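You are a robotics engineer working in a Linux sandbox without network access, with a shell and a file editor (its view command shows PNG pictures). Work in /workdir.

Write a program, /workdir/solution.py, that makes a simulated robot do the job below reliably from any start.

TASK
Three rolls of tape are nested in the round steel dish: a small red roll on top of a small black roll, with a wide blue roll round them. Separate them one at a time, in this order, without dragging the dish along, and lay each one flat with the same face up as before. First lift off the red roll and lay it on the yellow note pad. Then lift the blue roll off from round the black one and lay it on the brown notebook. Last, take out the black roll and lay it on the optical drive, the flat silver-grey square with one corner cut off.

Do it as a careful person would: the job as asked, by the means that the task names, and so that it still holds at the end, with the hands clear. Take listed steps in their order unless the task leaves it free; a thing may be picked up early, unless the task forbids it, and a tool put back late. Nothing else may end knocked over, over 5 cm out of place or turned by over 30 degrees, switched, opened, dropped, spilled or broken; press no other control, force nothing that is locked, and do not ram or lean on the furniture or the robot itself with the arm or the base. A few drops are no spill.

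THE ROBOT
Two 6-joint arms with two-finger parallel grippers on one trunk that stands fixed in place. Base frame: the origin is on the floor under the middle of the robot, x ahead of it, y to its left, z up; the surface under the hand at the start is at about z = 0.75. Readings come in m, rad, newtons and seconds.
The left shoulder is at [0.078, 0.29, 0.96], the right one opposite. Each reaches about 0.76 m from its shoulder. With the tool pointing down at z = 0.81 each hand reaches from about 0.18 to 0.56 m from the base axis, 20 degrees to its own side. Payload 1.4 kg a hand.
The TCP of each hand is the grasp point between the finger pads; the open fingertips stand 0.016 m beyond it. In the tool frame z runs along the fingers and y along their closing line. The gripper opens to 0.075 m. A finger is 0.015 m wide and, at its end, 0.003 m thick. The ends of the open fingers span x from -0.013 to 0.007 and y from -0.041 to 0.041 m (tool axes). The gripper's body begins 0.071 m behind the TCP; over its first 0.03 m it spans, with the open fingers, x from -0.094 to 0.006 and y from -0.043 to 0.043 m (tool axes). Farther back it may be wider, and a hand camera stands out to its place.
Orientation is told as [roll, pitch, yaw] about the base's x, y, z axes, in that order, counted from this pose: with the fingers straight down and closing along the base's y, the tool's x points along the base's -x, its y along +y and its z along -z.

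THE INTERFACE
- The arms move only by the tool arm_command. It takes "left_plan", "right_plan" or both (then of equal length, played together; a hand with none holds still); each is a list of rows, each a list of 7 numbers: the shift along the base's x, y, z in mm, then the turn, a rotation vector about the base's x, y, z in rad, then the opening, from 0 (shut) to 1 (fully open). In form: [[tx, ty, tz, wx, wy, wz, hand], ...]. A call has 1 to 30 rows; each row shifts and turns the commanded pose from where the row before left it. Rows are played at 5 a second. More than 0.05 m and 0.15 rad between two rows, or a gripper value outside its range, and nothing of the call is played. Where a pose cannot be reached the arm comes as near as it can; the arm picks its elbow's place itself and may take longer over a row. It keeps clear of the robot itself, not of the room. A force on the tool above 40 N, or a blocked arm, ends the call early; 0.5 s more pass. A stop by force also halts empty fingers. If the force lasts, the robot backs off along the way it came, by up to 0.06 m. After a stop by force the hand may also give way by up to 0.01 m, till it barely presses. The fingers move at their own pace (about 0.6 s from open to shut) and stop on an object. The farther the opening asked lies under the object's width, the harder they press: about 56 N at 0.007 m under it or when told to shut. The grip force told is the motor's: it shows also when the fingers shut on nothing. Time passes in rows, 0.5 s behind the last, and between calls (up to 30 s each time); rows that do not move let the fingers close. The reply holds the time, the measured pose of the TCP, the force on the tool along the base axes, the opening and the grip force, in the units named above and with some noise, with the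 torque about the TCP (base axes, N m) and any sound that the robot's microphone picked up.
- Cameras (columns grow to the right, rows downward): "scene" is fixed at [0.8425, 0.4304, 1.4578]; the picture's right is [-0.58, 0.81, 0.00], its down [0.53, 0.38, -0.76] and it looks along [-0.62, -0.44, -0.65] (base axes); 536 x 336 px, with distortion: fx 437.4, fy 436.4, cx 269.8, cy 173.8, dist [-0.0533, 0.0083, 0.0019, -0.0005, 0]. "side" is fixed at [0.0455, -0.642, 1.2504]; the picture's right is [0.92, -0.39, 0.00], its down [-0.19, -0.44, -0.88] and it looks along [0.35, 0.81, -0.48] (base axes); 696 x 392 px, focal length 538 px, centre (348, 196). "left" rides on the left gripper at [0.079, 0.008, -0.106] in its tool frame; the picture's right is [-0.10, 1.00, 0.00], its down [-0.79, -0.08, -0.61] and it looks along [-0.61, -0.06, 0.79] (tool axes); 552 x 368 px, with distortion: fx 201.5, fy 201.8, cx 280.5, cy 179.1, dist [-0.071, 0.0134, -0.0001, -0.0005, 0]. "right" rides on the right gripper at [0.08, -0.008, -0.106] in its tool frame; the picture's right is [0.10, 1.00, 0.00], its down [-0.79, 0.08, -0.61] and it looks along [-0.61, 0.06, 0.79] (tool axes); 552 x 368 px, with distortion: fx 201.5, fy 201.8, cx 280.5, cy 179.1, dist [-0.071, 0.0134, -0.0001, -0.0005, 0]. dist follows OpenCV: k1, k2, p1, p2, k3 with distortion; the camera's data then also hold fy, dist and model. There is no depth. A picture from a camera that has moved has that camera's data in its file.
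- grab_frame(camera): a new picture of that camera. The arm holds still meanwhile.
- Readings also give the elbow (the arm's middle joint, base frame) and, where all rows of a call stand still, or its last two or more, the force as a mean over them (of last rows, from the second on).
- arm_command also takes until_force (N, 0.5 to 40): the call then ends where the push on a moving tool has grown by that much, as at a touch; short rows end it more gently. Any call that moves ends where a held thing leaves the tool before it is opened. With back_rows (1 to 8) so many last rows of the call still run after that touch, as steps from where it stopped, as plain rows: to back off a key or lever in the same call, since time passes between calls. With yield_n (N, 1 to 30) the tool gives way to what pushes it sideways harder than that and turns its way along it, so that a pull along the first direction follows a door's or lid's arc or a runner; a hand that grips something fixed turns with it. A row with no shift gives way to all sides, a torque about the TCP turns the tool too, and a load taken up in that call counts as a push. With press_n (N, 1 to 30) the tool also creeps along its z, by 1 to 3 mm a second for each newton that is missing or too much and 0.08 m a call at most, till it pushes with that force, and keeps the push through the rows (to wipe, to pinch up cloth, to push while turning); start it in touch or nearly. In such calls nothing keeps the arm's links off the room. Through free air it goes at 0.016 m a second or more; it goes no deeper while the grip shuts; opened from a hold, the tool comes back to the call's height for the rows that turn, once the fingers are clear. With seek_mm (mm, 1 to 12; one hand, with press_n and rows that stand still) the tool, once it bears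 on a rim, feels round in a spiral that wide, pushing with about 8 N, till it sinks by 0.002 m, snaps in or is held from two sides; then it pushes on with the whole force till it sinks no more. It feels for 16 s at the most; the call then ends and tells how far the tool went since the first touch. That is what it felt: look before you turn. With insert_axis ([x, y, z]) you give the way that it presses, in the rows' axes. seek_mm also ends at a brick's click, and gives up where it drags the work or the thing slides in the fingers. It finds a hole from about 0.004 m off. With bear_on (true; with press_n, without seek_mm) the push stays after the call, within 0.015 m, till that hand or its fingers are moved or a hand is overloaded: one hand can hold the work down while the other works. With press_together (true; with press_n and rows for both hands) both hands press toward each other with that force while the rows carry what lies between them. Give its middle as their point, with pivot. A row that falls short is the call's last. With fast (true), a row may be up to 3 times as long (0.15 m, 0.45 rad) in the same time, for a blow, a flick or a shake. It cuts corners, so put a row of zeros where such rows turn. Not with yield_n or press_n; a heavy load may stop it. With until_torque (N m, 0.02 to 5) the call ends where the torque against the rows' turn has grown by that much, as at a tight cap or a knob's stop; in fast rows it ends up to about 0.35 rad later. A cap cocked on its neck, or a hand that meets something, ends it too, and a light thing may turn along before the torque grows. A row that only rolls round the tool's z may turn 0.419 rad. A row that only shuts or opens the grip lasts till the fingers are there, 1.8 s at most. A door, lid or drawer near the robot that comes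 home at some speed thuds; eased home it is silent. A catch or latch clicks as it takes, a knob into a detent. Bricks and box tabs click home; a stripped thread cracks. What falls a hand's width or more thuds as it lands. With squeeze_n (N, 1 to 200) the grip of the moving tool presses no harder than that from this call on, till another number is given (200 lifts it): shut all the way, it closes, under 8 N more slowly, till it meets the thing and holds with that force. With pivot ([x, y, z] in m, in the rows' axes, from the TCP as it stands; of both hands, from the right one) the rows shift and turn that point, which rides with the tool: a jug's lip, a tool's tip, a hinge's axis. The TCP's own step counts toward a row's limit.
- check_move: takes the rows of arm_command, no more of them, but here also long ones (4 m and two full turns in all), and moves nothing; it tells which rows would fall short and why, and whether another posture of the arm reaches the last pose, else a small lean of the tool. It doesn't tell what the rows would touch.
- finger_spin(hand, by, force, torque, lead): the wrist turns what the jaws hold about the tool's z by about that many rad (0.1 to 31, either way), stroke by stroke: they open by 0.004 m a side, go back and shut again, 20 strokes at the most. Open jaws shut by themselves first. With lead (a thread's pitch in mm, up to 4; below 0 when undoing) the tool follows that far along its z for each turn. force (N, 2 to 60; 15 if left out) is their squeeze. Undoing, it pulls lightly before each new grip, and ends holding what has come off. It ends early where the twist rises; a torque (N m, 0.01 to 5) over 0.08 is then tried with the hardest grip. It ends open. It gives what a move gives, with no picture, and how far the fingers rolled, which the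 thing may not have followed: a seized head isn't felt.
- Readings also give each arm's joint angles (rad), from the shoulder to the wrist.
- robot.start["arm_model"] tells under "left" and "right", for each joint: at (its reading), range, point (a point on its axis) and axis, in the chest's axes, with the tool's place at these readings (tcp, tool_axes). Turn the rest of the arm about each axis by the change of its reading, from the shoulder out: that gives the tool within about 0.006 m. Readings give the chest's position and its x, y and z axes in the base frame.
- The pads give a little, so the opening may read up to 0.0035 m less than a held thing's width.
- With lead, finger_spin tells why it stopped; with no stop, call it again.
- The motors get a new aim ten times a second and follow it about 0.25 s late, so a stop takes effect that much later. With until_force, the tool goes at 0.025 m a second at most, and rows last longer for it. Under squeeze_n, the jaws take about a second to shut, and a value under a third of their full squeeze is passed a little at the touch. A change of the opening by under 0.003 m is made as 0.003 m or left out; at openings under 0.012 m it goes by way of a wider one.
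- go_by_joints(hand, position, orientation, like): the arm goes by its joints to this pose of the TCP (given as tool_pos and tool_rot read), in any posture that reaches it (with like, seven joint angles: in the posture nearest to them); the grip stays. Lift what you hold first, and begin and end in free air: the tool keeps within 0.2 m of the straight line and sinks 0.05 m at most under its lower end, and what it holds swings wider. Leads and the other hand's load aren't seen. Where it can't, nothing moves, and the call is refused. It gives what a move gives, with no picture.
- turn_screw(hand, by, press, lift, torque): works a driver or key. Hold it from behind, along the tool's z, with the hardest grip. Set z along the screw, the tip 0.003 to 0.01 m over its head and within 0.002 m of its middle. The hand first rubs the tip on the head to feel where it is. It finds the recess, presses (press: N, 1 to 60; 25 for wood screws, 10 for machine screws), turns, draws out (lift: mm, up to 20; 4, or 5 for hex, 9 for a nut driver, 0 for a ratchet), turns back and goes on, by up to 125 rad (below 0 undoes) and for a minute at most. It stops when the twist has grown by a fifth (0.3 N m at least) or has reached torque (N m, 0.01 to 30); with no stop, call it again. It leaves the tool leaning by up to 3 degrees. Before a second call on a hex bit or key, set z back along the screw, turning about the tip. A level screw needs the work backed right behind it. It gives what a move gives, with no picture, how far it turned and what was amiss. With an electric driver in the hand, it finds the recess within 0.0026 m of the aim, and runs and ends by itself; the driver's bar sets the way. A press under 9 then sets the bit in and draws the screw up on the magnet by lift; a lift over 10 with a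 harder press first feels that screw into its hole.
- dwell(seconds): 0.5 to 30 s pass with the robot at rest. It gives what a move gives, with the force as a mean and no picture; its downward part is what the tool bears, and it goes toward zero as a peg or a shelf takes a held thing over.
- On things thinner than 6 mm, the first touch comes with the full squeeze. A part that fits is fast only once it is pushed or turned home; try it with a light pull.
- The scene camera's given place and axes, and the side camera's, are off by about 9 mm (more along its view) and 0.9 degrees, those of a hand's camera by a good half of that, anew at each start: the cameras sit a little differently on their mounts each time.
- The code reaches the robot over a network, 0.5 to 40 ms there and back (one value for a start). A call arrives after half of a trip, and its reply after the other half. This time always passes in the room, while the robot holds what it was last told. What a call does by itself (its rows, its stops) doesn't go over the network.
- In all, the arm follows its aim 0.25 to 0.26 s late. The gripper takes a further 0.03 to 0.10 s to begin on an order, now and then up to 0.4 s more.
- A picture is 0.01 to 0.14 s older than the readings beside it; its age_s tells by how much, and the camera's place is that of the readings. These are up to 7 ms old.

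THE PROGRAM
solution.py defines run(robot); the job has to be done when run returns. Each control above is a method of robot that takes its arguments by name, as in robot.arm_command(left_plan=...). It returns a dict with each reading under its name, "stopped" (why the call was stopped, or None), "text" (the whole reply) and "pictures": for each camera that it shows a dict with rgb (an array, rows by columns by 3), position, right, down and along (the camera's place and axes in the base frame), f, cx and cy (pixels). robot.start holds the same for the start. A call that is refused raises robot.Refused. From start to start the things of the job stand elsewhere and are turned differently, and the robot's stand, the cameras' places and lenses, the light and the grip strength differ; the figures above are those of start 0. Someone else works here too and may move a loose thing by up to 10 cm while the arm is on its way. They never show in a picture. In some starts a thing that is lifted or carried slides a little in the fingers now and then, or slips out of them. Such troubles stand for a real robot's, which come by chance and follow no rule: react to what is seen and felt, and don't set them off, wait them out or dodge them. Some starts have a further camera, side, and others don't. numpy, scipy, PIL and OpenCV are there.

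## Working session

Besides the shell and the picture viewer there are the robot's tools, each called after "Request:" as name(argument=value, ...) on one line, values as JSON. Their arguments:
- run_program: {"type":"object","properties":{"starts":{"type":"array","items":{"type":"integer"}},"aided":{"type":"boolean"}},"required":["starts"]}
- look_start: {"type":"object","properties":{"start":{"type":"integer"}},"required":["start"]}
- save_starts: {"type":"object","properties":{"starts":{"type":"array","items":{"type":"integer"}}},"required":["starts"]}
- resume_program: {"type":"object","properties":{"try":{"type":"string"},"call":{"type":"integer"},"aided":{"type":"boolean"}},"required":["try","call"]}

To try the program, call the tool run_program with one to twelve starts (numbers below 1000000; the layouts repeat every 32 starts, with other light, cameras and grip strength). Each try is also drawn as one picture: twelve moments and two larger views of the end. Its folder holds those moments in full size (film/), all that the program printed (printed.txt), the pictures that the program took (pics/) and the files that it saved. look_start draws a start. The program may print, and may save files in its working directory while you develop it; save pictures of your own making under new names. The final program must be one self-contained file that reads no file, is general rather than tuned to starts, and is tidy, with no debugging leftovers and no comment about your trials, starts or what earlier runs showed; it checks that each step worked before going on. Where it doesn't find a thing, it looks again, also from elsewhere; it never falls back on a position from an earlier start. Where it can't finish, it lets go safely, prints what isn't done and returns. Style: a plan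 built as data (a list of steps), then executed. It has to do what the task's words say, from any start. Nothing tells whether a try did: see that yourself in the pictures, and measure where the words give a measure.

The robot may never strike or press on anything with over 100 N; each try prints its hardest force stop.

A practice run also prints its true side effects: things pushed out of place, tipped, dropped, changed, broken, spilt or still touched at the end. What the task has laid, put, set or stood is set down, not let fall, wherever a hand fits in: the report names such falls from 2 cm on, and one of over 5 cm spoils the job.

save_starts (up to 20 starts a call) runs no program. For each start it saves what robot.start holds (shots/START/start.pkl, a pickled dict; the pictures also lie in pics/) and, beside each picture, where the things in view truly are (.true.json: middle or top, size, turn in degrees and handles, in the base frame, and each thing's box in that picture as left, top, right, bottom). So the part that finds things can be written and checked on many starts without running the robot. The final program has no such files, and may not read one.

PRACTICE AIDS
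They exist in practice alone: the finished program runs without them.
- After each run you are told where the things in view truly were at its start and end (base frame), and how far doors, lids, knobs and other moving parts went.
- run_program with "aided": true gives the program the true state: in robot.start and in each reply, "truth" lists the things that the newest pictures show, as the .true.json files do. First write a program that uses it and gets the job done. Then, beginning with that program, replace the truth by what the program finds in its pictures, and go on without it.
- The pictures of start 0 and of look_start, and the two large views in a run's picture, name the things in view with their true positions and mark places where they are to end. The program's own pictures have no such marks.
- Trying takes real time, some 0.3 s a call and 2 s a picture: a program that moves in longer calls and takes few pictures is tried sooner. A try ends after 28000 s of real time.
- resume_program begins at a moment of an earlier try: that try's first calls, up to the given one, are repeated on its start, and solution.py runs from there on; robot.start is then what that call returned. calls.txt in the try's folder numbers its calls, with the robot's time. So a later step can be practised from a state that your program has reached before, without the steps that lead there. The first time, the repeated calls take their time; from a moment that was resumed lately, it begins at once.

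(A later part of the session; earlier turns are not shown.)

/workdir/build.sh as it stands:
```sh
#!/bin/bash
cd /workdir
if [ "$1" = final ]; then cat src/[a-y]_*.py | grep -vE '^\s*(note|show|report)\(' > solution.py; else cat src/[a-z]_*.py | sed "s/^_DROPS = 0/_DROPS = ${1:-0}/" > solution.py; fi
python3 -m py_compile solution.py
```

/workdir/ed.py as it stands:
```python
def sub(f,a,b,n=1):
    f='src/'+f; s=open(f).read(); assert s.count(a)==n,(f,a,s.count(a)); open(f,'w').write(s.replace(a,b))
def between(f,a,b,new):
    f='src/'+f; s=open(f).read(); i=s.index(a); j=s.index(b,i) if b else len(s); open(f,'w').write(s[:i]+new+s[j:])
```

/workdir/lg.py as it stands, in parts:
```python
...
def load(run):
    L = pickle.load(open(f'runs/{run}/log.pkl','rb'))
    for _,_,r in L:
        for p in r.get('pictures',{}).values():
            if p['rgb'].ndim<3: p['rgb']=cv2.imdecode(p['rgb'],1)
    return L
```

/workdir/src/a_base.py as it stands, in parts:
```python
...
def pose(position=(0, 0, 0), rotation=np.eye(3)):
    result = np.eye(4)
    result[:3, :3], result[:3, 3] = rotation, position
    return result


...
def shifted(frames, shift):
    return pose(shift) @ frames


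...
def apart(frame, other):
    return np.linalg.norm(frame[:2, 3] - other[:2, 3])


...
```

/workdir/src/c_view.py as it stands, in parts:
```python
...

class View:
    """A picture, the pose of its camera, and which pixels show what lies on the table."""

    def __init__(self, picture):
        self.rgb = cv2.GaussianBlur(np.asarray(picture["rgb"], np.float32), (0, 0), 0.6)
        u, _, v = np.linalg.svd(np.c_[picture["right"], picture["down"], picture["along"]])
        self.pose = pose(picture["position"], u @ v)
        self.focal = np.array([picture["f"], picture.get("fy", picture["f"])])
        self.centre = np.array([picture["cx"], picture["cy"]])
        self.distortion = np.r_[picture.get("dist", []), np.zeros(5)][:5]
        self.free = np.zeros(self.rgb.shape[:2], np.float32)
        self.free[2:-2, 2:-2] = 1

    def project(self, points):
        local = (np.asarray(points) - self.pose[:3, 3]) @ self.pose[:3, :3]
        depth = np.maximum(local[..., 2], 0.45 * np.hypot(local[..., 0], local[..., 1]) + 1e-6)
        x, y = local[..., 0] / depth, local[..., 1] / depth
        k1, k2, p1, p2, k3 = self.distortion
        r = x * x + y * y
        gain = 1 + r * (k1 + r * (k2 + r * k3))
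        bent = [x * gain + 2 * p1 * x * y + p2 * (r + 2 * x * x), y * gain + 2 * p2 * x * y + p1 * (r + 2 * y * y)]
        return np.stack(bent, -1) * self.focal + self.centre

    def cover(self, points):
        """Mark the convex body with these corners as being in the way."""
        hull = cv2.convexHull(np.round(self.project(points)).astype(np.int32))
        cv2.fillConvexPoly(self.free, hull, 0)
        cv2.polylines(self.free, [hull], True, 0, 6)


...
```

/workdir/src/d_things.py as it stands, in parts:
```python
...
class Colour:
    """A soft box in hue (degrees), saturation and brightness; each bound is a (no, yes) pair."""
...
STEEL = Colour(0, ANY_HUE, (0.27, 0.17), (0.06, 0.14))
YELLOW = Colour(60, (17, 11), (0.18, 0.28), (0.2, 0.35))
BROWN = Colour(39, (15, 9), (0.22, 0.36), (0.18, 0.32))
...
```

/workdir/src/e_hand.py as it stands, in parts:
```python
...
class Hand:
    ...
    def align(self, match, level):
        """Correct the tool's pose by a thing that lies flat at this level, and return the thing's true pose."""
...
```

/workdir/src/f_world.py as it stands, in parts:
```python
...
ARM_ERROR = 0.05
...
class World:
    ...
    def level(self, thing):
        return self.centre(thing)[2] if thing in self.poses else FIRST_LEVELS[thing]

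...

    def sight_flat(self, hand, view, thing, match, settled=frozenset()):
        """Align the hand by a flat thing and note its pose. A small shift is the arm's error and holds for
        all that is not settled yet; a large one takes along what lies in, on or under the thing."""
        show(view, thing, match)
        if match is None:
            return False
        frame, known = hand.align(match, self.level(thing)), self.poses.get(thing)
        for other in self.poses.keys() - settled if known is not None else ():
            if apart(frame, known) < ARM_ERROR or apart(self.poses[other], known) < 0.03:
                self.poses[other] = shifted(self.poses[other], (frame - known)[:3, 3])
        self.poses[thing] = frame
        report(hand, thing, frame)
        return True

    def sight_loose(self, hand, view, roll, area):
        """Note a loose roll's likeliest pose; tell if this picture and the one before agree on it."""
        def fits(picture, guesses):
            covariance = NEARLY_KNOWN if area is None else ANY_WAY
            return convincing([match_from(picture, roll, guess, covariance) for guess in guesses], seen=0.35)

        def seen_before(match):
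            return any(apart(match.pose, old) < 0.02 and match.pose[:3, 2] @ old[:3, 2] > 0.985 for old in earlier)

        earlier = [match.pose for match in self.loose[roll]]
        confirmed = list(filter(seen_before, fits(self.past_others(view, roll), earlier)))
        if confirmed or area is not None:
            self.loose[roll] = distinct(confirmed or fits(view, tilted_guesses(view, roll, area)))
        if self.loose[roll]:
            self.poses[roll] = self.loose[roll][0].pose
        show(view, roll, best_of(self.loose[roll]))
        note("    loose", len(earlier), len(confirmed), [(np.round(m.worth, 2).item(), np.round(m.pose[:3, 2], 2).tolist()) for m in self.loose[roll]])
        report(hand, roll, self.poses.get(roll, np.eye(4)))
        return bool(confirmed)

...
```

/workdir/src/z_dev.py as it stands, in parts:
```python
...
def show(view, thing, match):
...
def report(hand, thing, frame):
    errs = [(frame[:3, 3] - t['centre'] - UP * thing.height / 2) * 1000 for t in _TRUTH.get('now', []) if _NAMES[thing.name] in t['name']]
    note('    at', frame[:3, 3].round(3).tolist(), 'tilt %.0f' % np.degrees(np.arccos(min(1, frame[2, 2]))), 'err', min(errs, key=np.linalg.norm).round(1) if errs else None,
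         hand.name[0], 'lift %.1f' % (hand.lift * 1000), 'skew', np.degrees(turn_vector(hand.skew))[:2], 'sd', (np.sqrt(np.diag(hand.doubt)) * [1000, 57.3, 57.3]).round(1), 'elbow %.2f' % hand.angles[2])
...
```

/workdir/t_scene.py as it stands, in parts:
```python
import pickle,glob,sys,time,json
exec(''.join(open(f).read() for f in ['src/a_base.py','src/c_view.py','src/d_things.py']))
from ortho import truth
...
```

```bash
cd /workdir && cat > t_wb2.py <<'E'
import pickle,numpy as np,cv2
D=pickle.load(open('wb.pkl','rb'))
np.set_printoptions(precision=2,suppress=True,linewidth=170)
def hsv(c): return cv2.cvtColor(np.float32(np.array(c)/255)[None],cv2.COLOR_RGB2HSV)[0]
def grey(ims,it=3):
    p=np.float32(np.vstack([i.reshape(-1,3) for i in ims])); p=p[(p.max(1)<245)&(p.min(1)>15)]; g=np.ones(3)
    for s in (0.25,0.15,0.1,0.1):
        q=p/g; sat=1-q.min(1)/q.max(1); m=p[sat<s].mean(0); g=m/m.mean()
    return g
rows=[]
for r,o in D.items():
    for h in('left','right'):
        oo=[x for x in o if x[0]==h]
        if not oo: continue
        f=np.median([x[4] for x in oo],0); gf=f/f.mean()
        gg=grey([oo[0][6]])
        for x in oo: rows.append((r,h,x[1],x[3],x[5],gf,gg,x[4]/x[4].mean(),grey([x[6]])))
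for th in sorted({x[2] for x in rows}):
    R=[x for x in rows if x[2]==th]; print(th,len(R),'colours pct',np.percentile([x[4] for x in R],[0,1,5,50]))
    for nm,k in(('raw',None),('finger',5),('finger1',7),('grey first',6),('grey each',8)):
        H=hsv([x[3]/(1 if k is None else np.where(x[3].max()>250,1,x[k])) for x in R]); hue=(H[:,0]+60)%360-60
        print('   %-10s'%nm,'hue',np.percentile(hue,[0,1,10,50,90,99,100]).round(0),'sat',np.percentile(H[:,1],[0,1,10,50,90,99,100]))
seen=set()
for x in rows:
    if (x[0],x[1]) not in seen and np.abs(x[5]-1).max()>0.07: seen.add((x[0],x[1])); print(x[0],x[1],x[5],x[6])
E
python3 t_wb2.py
```

```text
black roll 381 colours pct [0.32 0.36 0.56 0.92]
   raw        hue [ 11.  28.  33.  38.  44.  54. 285.] sat [0.06 0.12 0.18 0.25 0.33 0.37 0.38]
   finger     hue [ -2.  19.  31.  40.  63. 193. 282.] sat [0.02 0.04 0.07 0.14 0.2  0.23 0.25]
   finger1    hue [-30.   9.  30.  39.  57. 191. 287.] sat [0.01 0.03 0.06 0.14 0.21 0.26 0.29]
   grey first hue [  7.  29.  34.  36.  38.  40. 294.] sat [0.09 0.14 0.22 0.25 0.28 0.3  0.32]
   grey each  hue [  7.  29.  34.  36.  38.  40. 290.] sat [0.09 0.14 0.21 0.25 0.27 0.29 0.31]
blue roll 551 colours pct [0.14 0.35 0.56 0.92]
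   raw        hue [216. 217. 219. 221. 223. 229. 231.] sat [0.26 0.32 0.43 0.52 0.61 0.66 0.67]
   finger     hue [216. 219. 220. 222. 224. 226. 226.] sat [0.39 0.47 0.52 0.59 0.66 0.69 0.71]
   finger1    hue [217. 219. 220. 222. 224. 226. 227.] sat [0.3  0.42 0.5  0.58 0.65 0.69 0.71]
   grey first hue [217. 219. 220. 222. 223. 225. 226.] sat [0.24 0.36 0.45 0.51 0.62 0.64 0.65]
   grey each  hue [216. 218. 220. 222. 223. 225. 226.] sat [0.29 0.36 0.45 0.51 0.62 0.64 0.65]
brown notebook 353 colours pct [0.3  0.37 0.6  0.85]
   raw        hue [31. 34. 36. 38. 42. 45. 47.] sat [0.31 0.36 0.42 0.47 0.53 0.57 0.59]
   finger     hue [34. 36. 38. 41. 45. 50. 50.] sat [0.25 0.26 0.33 0.39 0.44 0.48 0.52]
   finger1    hue [33. 33. 36. 40. 45. 53. 63.] sat [0.23 0.26 0.34 0.4  0.48 0.52 0.52]
   grey first hue [34. 34. 36. 38. 39. 40. 40.] sat [0.39 0.41 0.44 0.48 0.51 0.52 0.53]
   grey each  hue [34. 35. 36. 38. 39. 41. 42.] sat [0.38 0.39 0.43 0.47 0.5  0.52 0.52]
optical drive 297 colours pct [0.37 0.68 0.76 0.97]
   raw        hue [-40.   3.  25. 178. 219. 279. 290.] sat [0.   0.   0.   0.03 0.08 0.14 0.14]
   finger     hue [-40.  17. 176. 215. 225. 251. 280.] sat [0.   0.   0.   0.12 0.19 0.27 0.27]
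   finger1    hue [-47.  14. 101. 215. 223. 240. 280.] sat [0.   0.   0.   0.13 0.22 0.28 0.38]
   grey first hue [-47.   7.  56. 209. 234. 254. 280.] sat [0.   0.   0.   0.03 0.05 0.08 0.09]
   grey each  hue [-41.   7.  58. 210. 232. 279. 290.] sat [0.   0.   0.   0.03 0.05 0.08 0.09]
red roll 365 colours pct [0.5  0.75 0.81 0.89]
   raw        hue [-8. -4. -0.  2.  4.  5.  6.] sat [0.32 0.39 0.48 0.64 0.72 0.76 0.78]
   finger     hue [-17. -13.  -6.  -1.   1.   2.   2.] sat [0.28 0.34 0.44 0.59 0.68 0.7  0.71]
   finger1    hue [-11.  -8.  -4.  -1.   1.   3.   7.] sat [0.27 0.34 0.44 0.58 0.69 0.7  0.72]
   grey first hue [-1. -0.  1.  2.  3.  4.  5.] sat [0.37 0.41 0.5  0.64 0.72 0.74 0.75]
   grey each  hue [-3. -0.  1.  2.  3.  4.  6.] sat [0.36 0.41 0.5  0.64 0.72 0.74 0.76]
steel dish 330 colours pct [0.3  0.31 0.37 0.64]
   raw        hue [-59. -50.   3. 213. 247. 286. 291.] sat [0.   0.01 0.02 0.06 0.14 0.18 0.22]
   finger     hue [-22. 177. 214. 223. 236. 252. 277.] sat [0.02 0.03 0.08 0.16 0.23 0.27 0.3 ]
   finger1    hue [-34.  38. 215. 225. 239. 263. 281.] sat [0.01 0.03 0.06 0.16 0.23 0.3  0.39]
   grey first hue [-58. -54. -18. 236. 268. 294. 298.] sat [0.   0.   0.02 0.05 0.08 0.13 0.15]
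   grey each  hue [-60. -55. -23. 240. 272. 296. 300.] sat [0.   0.01 0.02 0.05 0.08 0.13 0.15]
yellow note pad 403 colours pct [0.32 0.38 0.62 0.97]
   raw        hue [40. 42. 48. 53. 58. 64. 66.] sat [0.31 0.34 0.39 0.44 0.5  0.53 0.56]
   finger     hue [42. 48. 55. 60. 69. 74. 78.] sat [0.26 0.28 0.32 0.36 0.39 0.47 0.53]
   finger1    hue [42. 48. 52. 61. 74. 87. 94.] sat [0.26 0.28 0.31 0.35 0.39 0.47 0.53]
   grey first hue [42. 47. 50. 52. 53. 55. 58.] sat [0.34 0.39 0.42 0.44 0.46 0.49 0.53]
   grey each  hue [42. 47. 49. 52. 53. 56. 58.] sat [0.34 0.38 0.42 0.44 0.47 0.56 0.58]
016_start1 right [1.12 1.02 0.86] [0.99 1.02 1.  ]
016_start13 left [1.12 0.99 0.9 ] [1.05 1.   0.95]
016_start13 right [1.12 1.   0.88] [1.02 1.01 0.97]
016_start18 right [1.11 1.03 0.86] [1.02 1.01 0.96]
016_start2 left [1.06 1.02 0.92] [1.01 1.02 0.98]
016_start2 right [1.12 1.02 0.86] [1.05 1.02 0.93]
016_start8 left [1.05 1.03 0.92] [1.01 1.01 0.98]
016_start8 right [1.09 1.02 0.89] [1.03 1.01 0.96]
018_start6 right [1.07 1.04 0.89] [1.01 1.01 0.97]
020_start15 right [1.09 1.   0.91] [1.   1.01 1.  ]
020_start16 left [1.09 1.02 0.9 ] [1.02 1.01 0.96]
020_start16 right [1.17 1.   0.83] [1.07 1.   0.94]
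020_start9 right [1.07 1.02 0.92] [0.99 1.01 1.  ]
021_start11 left [1.09 1.   0.91] [1.02 1.   0.98]
021_start11 right [1.09 0.99 0.92] [0.99 1.   1.01]
021_start20 left [1.1 1.  0.9] [1.02 1.01 0.98]
021_start20 right [1.14 1.02 0.84] [1.07 0.99 0.94]
021_start21 left [1.06 1.03 0.92] [0.98 1.01 1.  ]
021_start22 right [1.13 1.   0.87] [0.99 1.01 1.  ]
021_start24 left [1.12 1.   0.89] [1.05 1.02 0.92]
021_start24 right [1.11 0.99 0.9 ] [1.   1.01 0.99]
022_start104 left [1.09 1.02 0.89] [1.02 1.01 0.98]
022_start104 right [1.1  1.01 0.89] [0.99 1.01 1.  ]
022_start140 right [1.1 1.  0.9] [0.99 1.   1.01]
022_start25 right [1.1  0.98 0.93] [1.01 0.99 1.  ]
022_start26 left [1.09 1.   0.91] [1. 1. 1.]
022_start26 right [1.05 1.02 0.93] [0.97 1.01 1.02]
022_start29 left [1.1  1.02 0.88] [1.01 1.02 0.98]
022_start29 right [1.1  1.01 0.9 ] [1.04 1.01 0.95]
022_start30 right [1.13 1.   0.87] [1.05 0.99 0.96]
022_start31 right [1.12 1.   0.89] [1.04 0.99 0.97]
022_start456 left [1.1  1.04 0.86] [1.03 1.02 0.95]
023_start32 left [1.12 0.99 0.89] [1.06 0.99 0.96]
023_start32 right [1.26 0.97 0.76] [1.13 0.97 0.89]
023_start33 right [1.1 1.  0.9] [0.98 1.01 1.01]
023_start34 left [1.07 1.02 0.91] [1.   1.02 0.98]
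023_start34 right [1.07 1.02 0.91] [1.01 1.   0.98]
023_start35 left [1.11 0.98 0.91] [1.06 1.   0.94]
023_start35 right [1.14 1.   0.86] [1.   1.02 0.98]
023_start37 left [1.1  1.   0.91] [1.04 1.01 0.95]
023_start37 right [1.06 1.01 0.93] [1.   1.01 0.99]
```

```bash
cd /workdir && python3 - <<'E'
from ed import *
sub('c_view.py','''class View:
''','''def without_cast(rgb):
    """The picture with its nearly grey pixels made grey on the whole."""
    pixels = rgb[::4, ::4].reshape(-1, 3)
    pixels, cast = pixels[(pixels.min(1) > 15) & (pixels.max(1) < 245)], np.ones(3, np.float32)
    for least_ratio in (0.75, 0.85, 0.9, 0.9):
        balanced = pixels / cast
        total = pixels[balanced.min(1) > least_ratio * balanced.max(1)].sum(0) + 1000
        cast = total / total.mean()
    return np.minimum(rgb / cast, 255 / cast.max())


class View:
''')
sub('c_view.py','cv2.GaussianBlur(np.asarray(picture["rgb"], np.float32), (0, 0), 0.6)','cv2.GaussianBlur(without_cast(np.asarray(picture["rgb"], np.float32)), (0, 0), 0.6)')
sub('d_things.py','YELLOW = Colour(60, (17, 11)','YELLOW = Colour(55, (16, 11)')
between('f_world.py','    def sight_flat','    def sight_loose','''    def sight_flat(self, hand, view, thing, match, settled=frozenset()):
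        """Align the hand by a flat thing and note its pose. A small shift of the first thing in a picture is
        the arm's error and holds for all; any other takes along what lies in, on or under the thing."""
        show(view, thing, match)
        if match is None:
            return False
        frame, known = hand.align(match, self.level(thing)), self.poses.get(thing)
        for other in self.poses.keys() - settled if known is not None else ():
            if not settled and apart(frame, known) < ARM_ERROR or apart(self.poses[other], known) < 0.03:
                self.poses[other] = shifted(self.poses[other], (frame - known)[:3, 3])
        self.poses[thing] = frame
        report(hand, thing, frame)
        return True

''')
E
./build.sh -1; python3 t_scene.py scene side 2>&1 | tail -60 | cut -c1-150 | grep -v "^side"
```

```text
scene 16 yellow note pad missing [[1.0, 0.5, 1.0], [1.0, 0.27, 0.88]]
scene 15 yellow note pad missing [[1.0, 0.49, 0.94], [1.0, 0.49, 0.94]]
scene 16 yellow note pad missing [[1.0, 0.49, 1.0], [1.0, 0.26, 0.89]]
scene 8 yellow note pad missing [[1.0, 0.5, 0.54], [1.0, 0.49, 0.57]]
scene 8 brown notebook missing [[1.0, 0.49, 0.35], [0.63, 0.48, 0.38]]
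red roll 60 min [1.0, 0.59, 0.66, 0.03, 0.0] med [1.0, 0.8, 0.83, 0.17, 0.0] max [0.39, 0.0] false 0.00
blue roll 60 min [1.0, 0.55, 0.58, 0.03, 0.0] med [1.0, 0.72, 0.82, 0.17, 0.01] max [0.41, 0.04] false 0.00
steel dish 42 min [1.0, 0.5, 0.33, 0.04, 0.0] med [1.0, 0.65, 0.52, 0.16, 0.02] max [0.44, 0.06] false 0.00
yellow note pad 56 min [1.0, 0.5, 0.71, 0.06, 0.0] med [1.0, 0.75, 0.9, 0.19, 0.04] max [0.41, 0.17] false 0.00
brown notebook 59 min [0.98, 0.65, 0.74, 0.04, 0.01] med [1.0, 0.87, 0.88, 0.16, 0.03] max [0.41, 0.1] false 0.43
optical drive 60 min [0.77, 0.54, 0.72, 0.04, 0.01] med [1.0, 0.79, 0.96, 0.16, 0.04] max [0.42, 0.14] false 0.37
52.654313802719116
red roll 40 min [1.0, 0.57, 0.58, 0.04, 0.0] med [1.0, 0.8, 0.83, 0.13, 0.0] max [0.44, 0.0] false 0.00
blue roll 38 min [1.0, 0.51, 0.47, 0.03, 0.0] med [1.0, 0.65, 0.69, 0.12, 0.01] max [0.41, 0.06] false 0.00
steel dish 29 min [1.0, 0.5, 0.33, 0.04, 0.01] med [1.0, 0.6, 0.55, 0.13, 0.03] max [0.43, 0.05] false 0.22
yellow note pad 39 min [1.0, 0.54, 0.53, 0.03, 0.01] med [1.0, 0.87, 0.82, 0.14, 0.05] max [0.64, 0.2] false 0.46
brown notebook 40 min [1.0, 0.61, 0.55, 0.02, 0.0] med [1.0, 0.88, 0.79, 0.12, 0.04] max [0.39, 0.12] false 0.38
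optical drive 39 min [0.79, 0.53, 0.68, 0.02, 0.01] med [1.0, 0.79, 0.97, 0.1, 0.05] max [0.37, 0.24] false 0.00
34.118173122406006
```

Request:
run_program(starts=[32,34,35,36,38,39], aided=true)

```text
start 32: the program ran to its end; ended at 243 s after 179 calls; force stops 0; side effects: none; picture: runs/024_start32/film.png
truly, at the start (base frame, m): insulating tape middle [0.35, 0.048, 0.792], turned -90.0 degrees; sticky notes middle [0.426, -0.228, 0.755], turned -162.0 degrees; masking tape middle [0.35, 0.048, 0.776], turned -90.0 degrees; brown notebook middle [0.524, 0.039, 0.753], turned 156.0 degrees; insulating tape middle [0.35, 0.048, 0.773], turned -90.0 degrees; optical drive middle [0.337, 0.294, 0.756], turned -157.0 degrees; steel parts dish middle [0.35, 0.048, 0.771], turned -90.0 degrees; brown notebook cover middle [0.524, 0.039, 0.758], turned to -0.0 degrees (shut 0.0, open 180.0); crumpled tissue middle [0.767, 0.264, 0.76]; cross head screwdriver middle [0.717, 0.357, 0.758], turned -102.0 degrees
truly, at the end (base frame, m): insulating tape middle [0.428, -0.228, 0.769], turned -124.0 degrees; sticky notes middle [0.426, -0.228, 0.755], turned -162.0 degrees; masking tape middle [0.524, 0.04, 0.771], turned -106.0 degrees; brown notebook middle [0.524, 0.039, 0.753], turned 156.0 degrees; insulating tape middle [0.341, 0.293, 0.772], turned -50.0 degrees; optical drive middle [0.337, 0.294, 0.756], turned -157.0 degrees
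truly, parts that move: brown notebook cover turns from 0 (shut) to 180 (open) degrees: -0 at the start, -0 to -0 on the way, -0 at the end; green notebook cover turns from 0 (shut) to 180 (open) degrees: -0 at the start, -0 to -0 on the way, -0 at the end
Setback in 'lay the red roll on the yellow note pad': the yellow note pad is not where it was
Setback in 'lay the blue roll on the brown notebook': the brown notebook is not where it was
Setback in 'lay the black roll on the optical drive': the black roll is not where it was

start 34: the program ran to its end; ended at 231 s after 154 calls; force stops 0; side effects: none; picture: runs/024_start34/film.png
truly, at the start (base frame, m): insulating tape middle [0.4, -0.13, 0.792], turned -90.0 degrees; sticky notes middle [0.421, -0.301, 0.755], turned 36.0 degrees; masking tape middle [0.4, -0.13, 0.776], turned -90.0 degrees; brown notebook middle [0.6, -0.037, 0.753], turned 99.0 degrees; insulating tape middle [0.4, -0.13, 0.773], turned -90.0 degrees; optical drive middle [0.534, 0.122, 0.756], turned 105.0 degrees; steel parts dish middle [0.4, -0.13, 0.771], turned -90.0 degrees; brown notebook cover middle [0.6, -0.037, 0.758], turned to -0.0 degrees (shut 0.0, open 180.0)
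truly, at the end (base frame, m): insulating tape middle [0.424, -0.302, 0.769], turned -117.0 degrees; sticky notes middle [0.421, -0.301, 0.755], turned 36.0 degrees; masking tape middle [0.601, -0.036, 0.771], turned -78.0 degrees; brown notebook middle [0.6, -0.037, 0.753], turned 99.0 degrees; insulating tape middle [0.538, 0.121, 0.772], turned -59.0 degrees; optical drive middle [0.534, 0.122, 0.756], turned 105.0 degrees
truly, parts that move: brown notebook cover turns from 0 (shut) to 180 (open) degrees: -0 at the start, -0 to -0 on the way, -0 at the end; green notebook cover turns from 0 (shut) to 180 (open) degrees: -0 at the start, -0 to -0 on the way, -0 at the end; laptop lid turns from 0 (shut) to 130 (open) degrees: -0 at the start, -0 to -0 on the way, -0 at the end
Setback in 'lay the blue roll on the brown notebook': the blue roll is not where it was
Setback in 'lay the black roll on the optical drive': the black roll is not where it was

start 35: the program ran to its end; ended at 206 s after 144 calls; force stops 0; side effects: none; picture: runs/024_start35/film.png
truly, at the start (base frame, m): insulating tape middle [0.35, 0.017, 0.792], turned -90.0 degrees; sticky notes middle [0.457, -0.177, 0.755], turned -47.0 degrees; masking tape middle [0.35, 0.017, 0.776], turned -90.0 degrees; brown notebook middle [0.543, 0.021, 0.753], turned -65.0 degrees; insulating tape middle [0.35, 0.017, 0.773], turned -90.0 degrees; optical drive middle [0.338, 0.213, 0.756], turned 103.0 degrees; steel parts dish middle [0.35, 0.017, 0.771], turned -90.0 degrees; brown notebook cover middle [0.543, 0.02, 0.758], turned to -0.0 degrees (shut 0.0, open 180.0)
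truly, at the end (base frame, m): insulating tape middle [0.456, -0.178, 0.769], turned -120.0 degrees; sticky notes middle [0.457, -0.177, 0.755], turned -47.0 degrees; masking tape middle [0.543, 0.019, 0.771], turned -90.0 degrees; brown notebook middle [0.543, 0.021, 0.753], turned -65.0 degrees; insulating tape middle [0.341, 0.213, 0.772], turned -62.0 degrees; optical drive middle [0.338, 0.213, 0.756], turned 103.0 degrees
truly, parts that move: brown notebook cover turns from 0 (shut) to 180 (open) degrees: -0 at the start, -0 to -0 on the way, -0 at the end; green notebook cover turns from 0 (shut) to 180 (open) degrees: -0 at the start, -0 to -0 on the way, -0 at the end; memory clip on the battery side slides from 0 (shut) to 4 (open) mm: 0 at the start, 0 to 0 on the way, 0 at the end; battery lock slider slides from 0 (shut) to 6 (open) mm: 0 at the start, 0 to 0 on the way, 0 at the end; laptop lid turns from 0 (shut) to 130 (open) degrees: -0 at the start, -0 to -0 on the way, -0 at the end
Setback in 'lay the black roll on the optical drive': the optical drive is not where it was

start 36: the program ran to its end; ended at 171 s after 136 calls; force stops 0; side effects: none; picture: runs/024_start36/film.png
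truly, at the start (base frame, m): insulating tape middle [0.4, -0.12, 0.792], turned -90.0 degrees; sticky notes middle [0.458, -0.352, 0.755], turned -140.0 degrees; masking tape middle [0.4, -0.12, 0.776], turned -90.0 degrees; brown notebook middle [0.6, -0.098, 0.753], turned 38.0 degrees; insulating tape middle [0.4, -0.12, 0.773], turned -90.0 degrees; optical drive middle [0.393, 0.073, 0.756], turned -176.0 degrees; steel parts dish middle [0.4, -0.12, 0.771], turned -90.0 degrees; brown notebook cover middle [0.6, -0.098, 0.758], turned to -0.0 degrees (shut 0.0, open 180.0); green notebook cover middle [0.739, -0.336, 0.757], turned to -0.0 degrees (shut 0.0, open 180.0)
truly, at the end (base frame, m): insulating tape middle [0.463, -0.352, 0.769], turned -125.0 degrees; sticky notes middle [0.458, -0.352, 0.755], turned -140.0 degrees; masking tape middle [0.598, -0.097, 0.771], turned -102.0 degrees; brown notebook middle [0.6, -0.098, 0.753], turned 38.0 degrees; insulating tape middle [0.393, 0.075, 0.772], turned -70.0 degrees; optical drive middle [0.393, 0.073, 0.756], turned -176.0 degrees
truly, parts that move: brown notebook cover turns from 0 (shut) to 180 (open) degrees: -0 at the start, -0 to -0 on the way, -0 at the end; green notebook cover turns from 0 (shut) to 180 (open) degrees: -0 at the start, -0 to -0 on the way, -0 at the end
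Setback in 'lay the red roll on the yellow note pad': the yellow note pad is not where it was

start 38: the program ran to its end; ended at 190 s after 148 calls; force stops 0; side effects: none; picture: runs/024_start38/film.png
truly, at the start (base frame, m): insulating tape middle [0.35, -0.116, 0.792], turned -90.0 degrees; sticky notes middle [0.448, -0.308, 0.755], turned 142.0 degrees; masking tape middle [0.35, -0.116, 0.776], turned -90.0 degrees; brown notebook middle [0.507, -0.096, 0.753], turned 172.0 degrees; insulating tape middle [0.35, -0.116, 0.773], turned -90.0 degrees; optical drive middle [0.314, 0.107, 0.756], turned -2.0 degrees; steel parts dish middle [0.35, -0.116, 0.771], turned -90.0 degrees; brown notebook cover middle [0.507, -0.096, 0.758], turned to -0.0 degrees (shut 0.0, open 180.0); green notebook cover middle [0.689, -0.285, 0.757], turned to -0.0 degrees (shut 0.0, open 180.0); green notebook middle [0.689, -0.285, 0.753], turned -94.0 degrees
truly, at the end (base frame, m): insulating tape middle [0.449, -0.308, 0.769], turned -123.0 degrees; sticky notes middle [0.448, -0.308, 0.755], turned 142.0 degrees; masking tape middle [0.508, -0.095, 0.771], turned -99.0 degrees; brown notebook middle [0.507, -0.096, 0.753], turned 172.0 degrees; insulating tape middle [0.32, 0.11, 0.772], turned -65.0 degrees; optical drive middle [0.314, 0.107, 0.756], turned -2.0 degrees
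truly, parts that move: brown notebook cover turns from 0 (shut) to 180 (open) degrees: -0 at the start, -0 to -0 on the way, -0 at the end; green notebook cover turns from 0 (shut) to 180 (open) degrees: -0 at the start, -0 to -0 on the way, -0 at the end
Setback in 'lay the red roll on the yellow note pad': the red roll is not where it was
Setback in 'lay the blue roll on the brown notebook': the brown notebook is not where it was
Setback in 'lay the black roll on the optical drive': the black roll is not where it was

start 39: the program ran to its end; ended at 233 s after 163 calls; force stops 0; side effects: none; picture: runs/024_start39/film.png
truly, at the start (base frame, m): insulating tape middle [0.4, -0.146, 0.792], turned -90.0 degrees; sticky notes middle [0.486, -0.329, 0.755], turned 133.0 degrees; masking tape middle [0.4, -0.146, 0.776], turned -90.0 degrees; brown notebook middle [0.544, -0.151, 0.753], turned -4.0 degrees; insulating tape middle [0.4, -0.146, 0.773], turned -90.0 degrees; optical drive middle [0.589, 0.062, 0.756], turned 100.0 degrees; steel parts dish middle [0.4, -0.146, 0.771], turned -90.0 degrees; brown notebook cover middle [0.544, -0.151, 0.758], turned to -0.0 degrees (shut 0.0, open 180.0)
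truly, at the end (base frame, m): insulating tape middle [0.489, -0.329, 0.769], turned -119.0 degrees; sticky notes middle [0.486, -0.329, 0.755], turned 133.0 degrees; masking tape middle [0.543, -0.152, 0.771], turned -97.0 degrees; brown notebook middle [0.544, -0.151, 0.753], turned -4.0 degrees; insulating tape middle [0.591, 0.062, 0.772], turned -61.0 degrees; optical drive middle [0.589, 0.062, 0.756], turned 100.0 degrees
truly, parts that move: brown notebook cover turns from 0 (shut) to 180 (open) degrees: -0 at the start, -0 to -0 on the way, -0 at the end; green notebook cover turns from 0 (shut) to 180 (open) degrees: -0 at the start, -0 to -0 on the way, -0 at the end; laptop lid turns from 0 (shut) to 130 (open) degrees: -0 at the start, -0 to -0 on the way, -0 at the end
Setback in 'lay the red roll on the yellow note pad': the red roll is not where it was
Setback in 'lay the red roll on the yellow note pad': the yellow note pad is not where it was
Setback in 'lay the blue roll on the brown notebook': the brown notebook is not where it was
```

```bash
cd /workdir && cat build.sh && ./build.sh final && wc solution.py && cat src/a_base.py src/c_view.py
```

```text
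#!/bin/bash
cd /workdir
if [ "$1" = final ]; then cat src/[a-y]_*.py | grep -vE '^\s*(note|show|report)\(' > solution.py; else cat src/[a-z]_*.py | sed "s/^_DROPS = 0/_DROPS = ${1:-0}/" > solution.py; fi
python3 -m py_compile solution.py
 1375  7332 63984 solution.py
"""Take three nested tape rolls out of their dish and lay each one on its own support."""

from copy import deepcopy
from dataclasses import dataclass, replace
from functools import cached_property, lru_cache
from itertools import product

import cv2
import numpy as np
from scipy import ndimage
from scipy.spatial.transform import Rotation

TABLE = 0.75
UP = np.array([0.0, 0.0, 1.0])
FINGERS_DOWN = np.diag([-1.0, 1.0, -1.0])
FULL_OPENING = 0.075


class Setback(Exception):
    """Something did not go as planned; the job goes on from what the cameras show."""


# ---------------------------------------------------------------- geometry

def pose(position=(0, 0, 0), rotation=np.eye(3)):
    result = np.eye(4)
    result[:3, :3], result[:3, 3] = rotation, position
    return result


def inverse(frame):
    return pose(-frame[:3, :3].T @ frame[:3, 3], frame[:3, :3].T)


def carry(frame, points):
    return np.asarray(points) @ frame[:3, :3].T + frame[:3, 3]


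def carry_each(frames, points):
    return np.einsum("nij,pj->npi", frames[:, :3, :3], points) + frames[:, None, :3, 3]


def turn(vector):
    return cv2.Rodrigues(np.asarray(vector, float))[0]


def turn_vector(rotation):
    return Rotation.from_matrix(rotation).as_rotvec()


def turn_onto(a, b):
    """The smallest rotation that takes the direction a to the direction b."""
    axis = np.cross(a, b)
    size = np.linalg.norm(axis)
    return turn(axis / size * np.arctan2(size, a @ b)) if size > 1e-9 else np.eye(3)


def nudged(frame, step):
    """The frame shifted by step[:3] and turned about its own origin by step[3:]."""
    return pose(frame[:3, 3] + step[:3], turn(step[3:]) @ frame[:3, :3])


def shifted(frames, shift):
    return pose(shift) @ frames


def lying(centre, heading=0.0, normal=UP):
    return pose(centre, turn_onto(UP, normal) @ turn(UP * heading))


def difference(frame, origin):
    return np.r_[frame[:3, 3] - origin[:3, 3], turn_vector(frame[:3, :3] @ origin[:3, :3].T)]


def apart(frame, other):
    return np.linalg.norm(frame[:2, 3] - other[:2, 3])


def unit(vectors):
    return vectors / (np.linalg.norm(vectors, axis=-1, keepdims=True) + 1e-12)


def round_directions(count):
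    angles = np.arange(count) * 2 * np.pi / count
    return np.c_[np.cos(angles), np.sin(angles), np.zeros(count)]


def spread_of(sideways, upward, tilt_degrees, heading_degrees):
    """The covariance of a pose with these standard deviations."""
    return np.diag(np.r_[sideways, sideways, upward, np.radians([tilt_degrees, tilt_degrees, heading_degrees])] ** 2)


# ---------------------------------------------------------------- pictures

def without_cast(rgb):
    """The picture with its nearly grey pixels made grey on the whole."""
    pixels = rgb[::4, ::4].reshape(-1, 3)
    pixels, cast = pixels[(pixels.min(1) > 15) & (pixels.max(1) < 245)], np.ones(3, np.float32)
    for least_ratio in (0.75, 0.85, 0.9, 0.9):
        balanced = pixels / cast
        total = pixels[balanced.min(1) > least_ratio * balanced.max(1)].sum(0) + 1000
        cast = total / total.mean()
    return np.minimum(rgb / cast, 255 / cast.max())


class View:
    """A picture, the pose of its camera, and which pixels show what lies on the table."""

    def __init__(self, picture):
        self.rgb = cv2.GaussianBlur(without_cast(np.asarray(picture["rgb"], np.float32)), (0, 0), 0.6)
        u, _, v = np.linalg.svd(np.c_[picture["right"], picture["down"], picture["along"]])
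        self.pose = pose(picture["position"], u @ v)
        self.focal = np.array([picture["f"], picture.get("fy", picture["f"])])
        self.centre = np.array([picture["cx"], picture["cy"]])
        self.distortion = np.r_[picture.get("dist", []), np.zeros(5)][:5]
        self.free = np.zeros(self.rgb.shape[:2], np.float32)
        self.free[2:-2, 2:-2] = 1

    def project(self, points):
        local = (np.asarray(points) - self.pose[:3, 3]) @ self.pose[:3, :3]
        depth = np.maximum(local[..., 2], 0.45 * np.hypot(local[..., 0], local[..., 1]) + 1e-6)
        x, y = local[..., 0] / depth, local[..., 1] / depth
        k1, k2, p1, p2, k3 = self.distortion
        r = x * x + y * y
        gain = 1 + r * (k1 + r * (k2 + r * k3))
        bent = [x * gain + 2 * p1 * x * y + p2 * (r + 2 * x * x), y * gain + 2 * p2 * x * y + p1 * (r + 2 * y * y)]
        return np.stack(bent, -1) * self.focal + self.centre

    def cover(self, points):
        """Mark the convex body with these corners as being in the way."""
        hull = cv2.convexHull(np.round(self.project(points)).astype(np.int32))
        cv2.fillConvexPoly(self.free, hull, 0)
        cv2.polylines(self.free, [hull], True, 0, 6)


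def sample(image, pixels):
    grid = np.asarray(pixels, np.float32)
    values = cv2.remap(image, grid if grid.ndim == 3 else grid[None], None, cv2.INTER_LINEAR)
    return values if grid.ndim == 3 else values[0]


@dataclass
class Outline:
    """Points on the edges of a thing; each colour mix falls where its edge is crossed outward."""
    points: np.ndarray
    along: np.ndarray
    outward: np.ndarray
    mix: np.ndarray

    @staticmethod
    def join(parts):
        columns = zip(*[np.broadcast_arrays(*part) for part in parts])
        return Outline(*[np.vstack(column).astype(float) for column in columns])


@dataclass
class Match:
    """A fitted pose, the share of its outline in view, and the share of that with an edge under it."""
    pose: np.ndarray
    covariance: np.ndarray
    seen: float
    agreement: float
    colours: float = 0.0

    @property
    def worth(self):
        return self.agreement * max(self.colours, 0.3) * np.sqrt(self.seen)


def find_edges(view, outline, frame, reach):
    """Search across each outline point for its edge: pixels, normals, weights, and which are in view."""
    pixels = view.project(carry(frame, outline.points))
    along = unit(view.project(carry(frame, outline.points + 1e-4 * outline.along)) - pixels)
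    outward = view.project(carry(frame, outline.points + 1e-4 * outline.outward)) - pixels
    normals = along[:, ::-1] * [1, -1]
    normals *= np.sign((normals * outward).sum(1))[:, None]
    steps = np.arange(-reach - 1.5, reach + 1.51, 0.5)
    track = pixels[:, None] + normals[:, None] * steps[:, None]
    profile = np.einsum("nsc,nc->ns", sample(view.rgb, track), outline.mix)
    fall = -2 * ndimage.gaussian_filter1d(profile, 1.0, axis=1, order=1, mode="nearest")
    left, middle, right = fall[:, 2:-4], fall[:, 3:-3], fall[:, 4:-2]
    peaks = (middle >= left) & (middle > right) & (middle > 0) & (sample(view.free, track)[:, 3:-3] > 0.99)
    worth = np.sqrt(np.abs(middle)) * np.exp(-0.5 * (steps[3:-3] / reach) ** 2) * peaks
    best = (np.arange(len(pixels)), worth.argmax(1))
    bend = np.minimum(left[best] - 2 * middle[best] + right[best], -1e-6)
    offsets = steps[3:-3][best[1]] + 0.25 * np.clip((left[best] - right[best]) / bend, -2, 2)
    in_view = sample(view.free, pixels) > 0.99
    weights = np.clip((middle[best] - 2.0) / 5.0, 0, 1) * peaks[best] * in_view
    return pixels + normals * offsets[:, None], normals, weights, in_view


def fit_outline(sights, guess, prior, covariance, reaches, clues):
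    """Move a thing's pose until its outline lies on the edges in the pictures.

    sights holds pairs of a view and an outline. covariance tells how far the pose may lie from prior
    (three shifts, three turns), and clues how many independent measurements the outline is worth.
    """
    frame, firmness = guess, np.linalg.inv(covariance)
    for reach in reaches:
        found = [(view, outline.points) + find_edges(view, outline, frame, reach) for view, outline in sights]
        weights, in_view = (np.concatenate([entry[i] for entry in found]) for i in (4, 5))

        def gaps(trial):
            return np.concatenate([((view.project(carry(trial, points)) - edges) * normals).sum(1)
                                   for view, points, edges, normals, _, _ in found])

        gap = gaps(frame)
        slope = np.array([(gaps(nudged(frame, 1e-5 * axis)) - gap) / 1e-5 for axis in np.eye(6)]).T
        offset, step = difference(frame, prior), np.zeros(6)
        for tolerance in reach * np.array([1.0, 0.5, 0.3, 0.25, 0.25]):
            trust = weights / (1 + ((gap + slope @ step) / tolerance) ** 2) ** 2 * clues / len(gap) / (0.3 * reach) ** 2
            covariance = np.linalg.inv((slope.T * trust) @ slope + firmness)
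            step = -covariance @ ((slope.T * trust) @ gap + firmness @ offset)
        frame = nudged(frame, step)
    agreeing = weights * np.exp(-0.5 * (gaps(frame) / 0.7) ** 2)
    return Match(frame, covariance, in_view.mean(), agreeing.sum() / max(in_view.sum(), 1))
```

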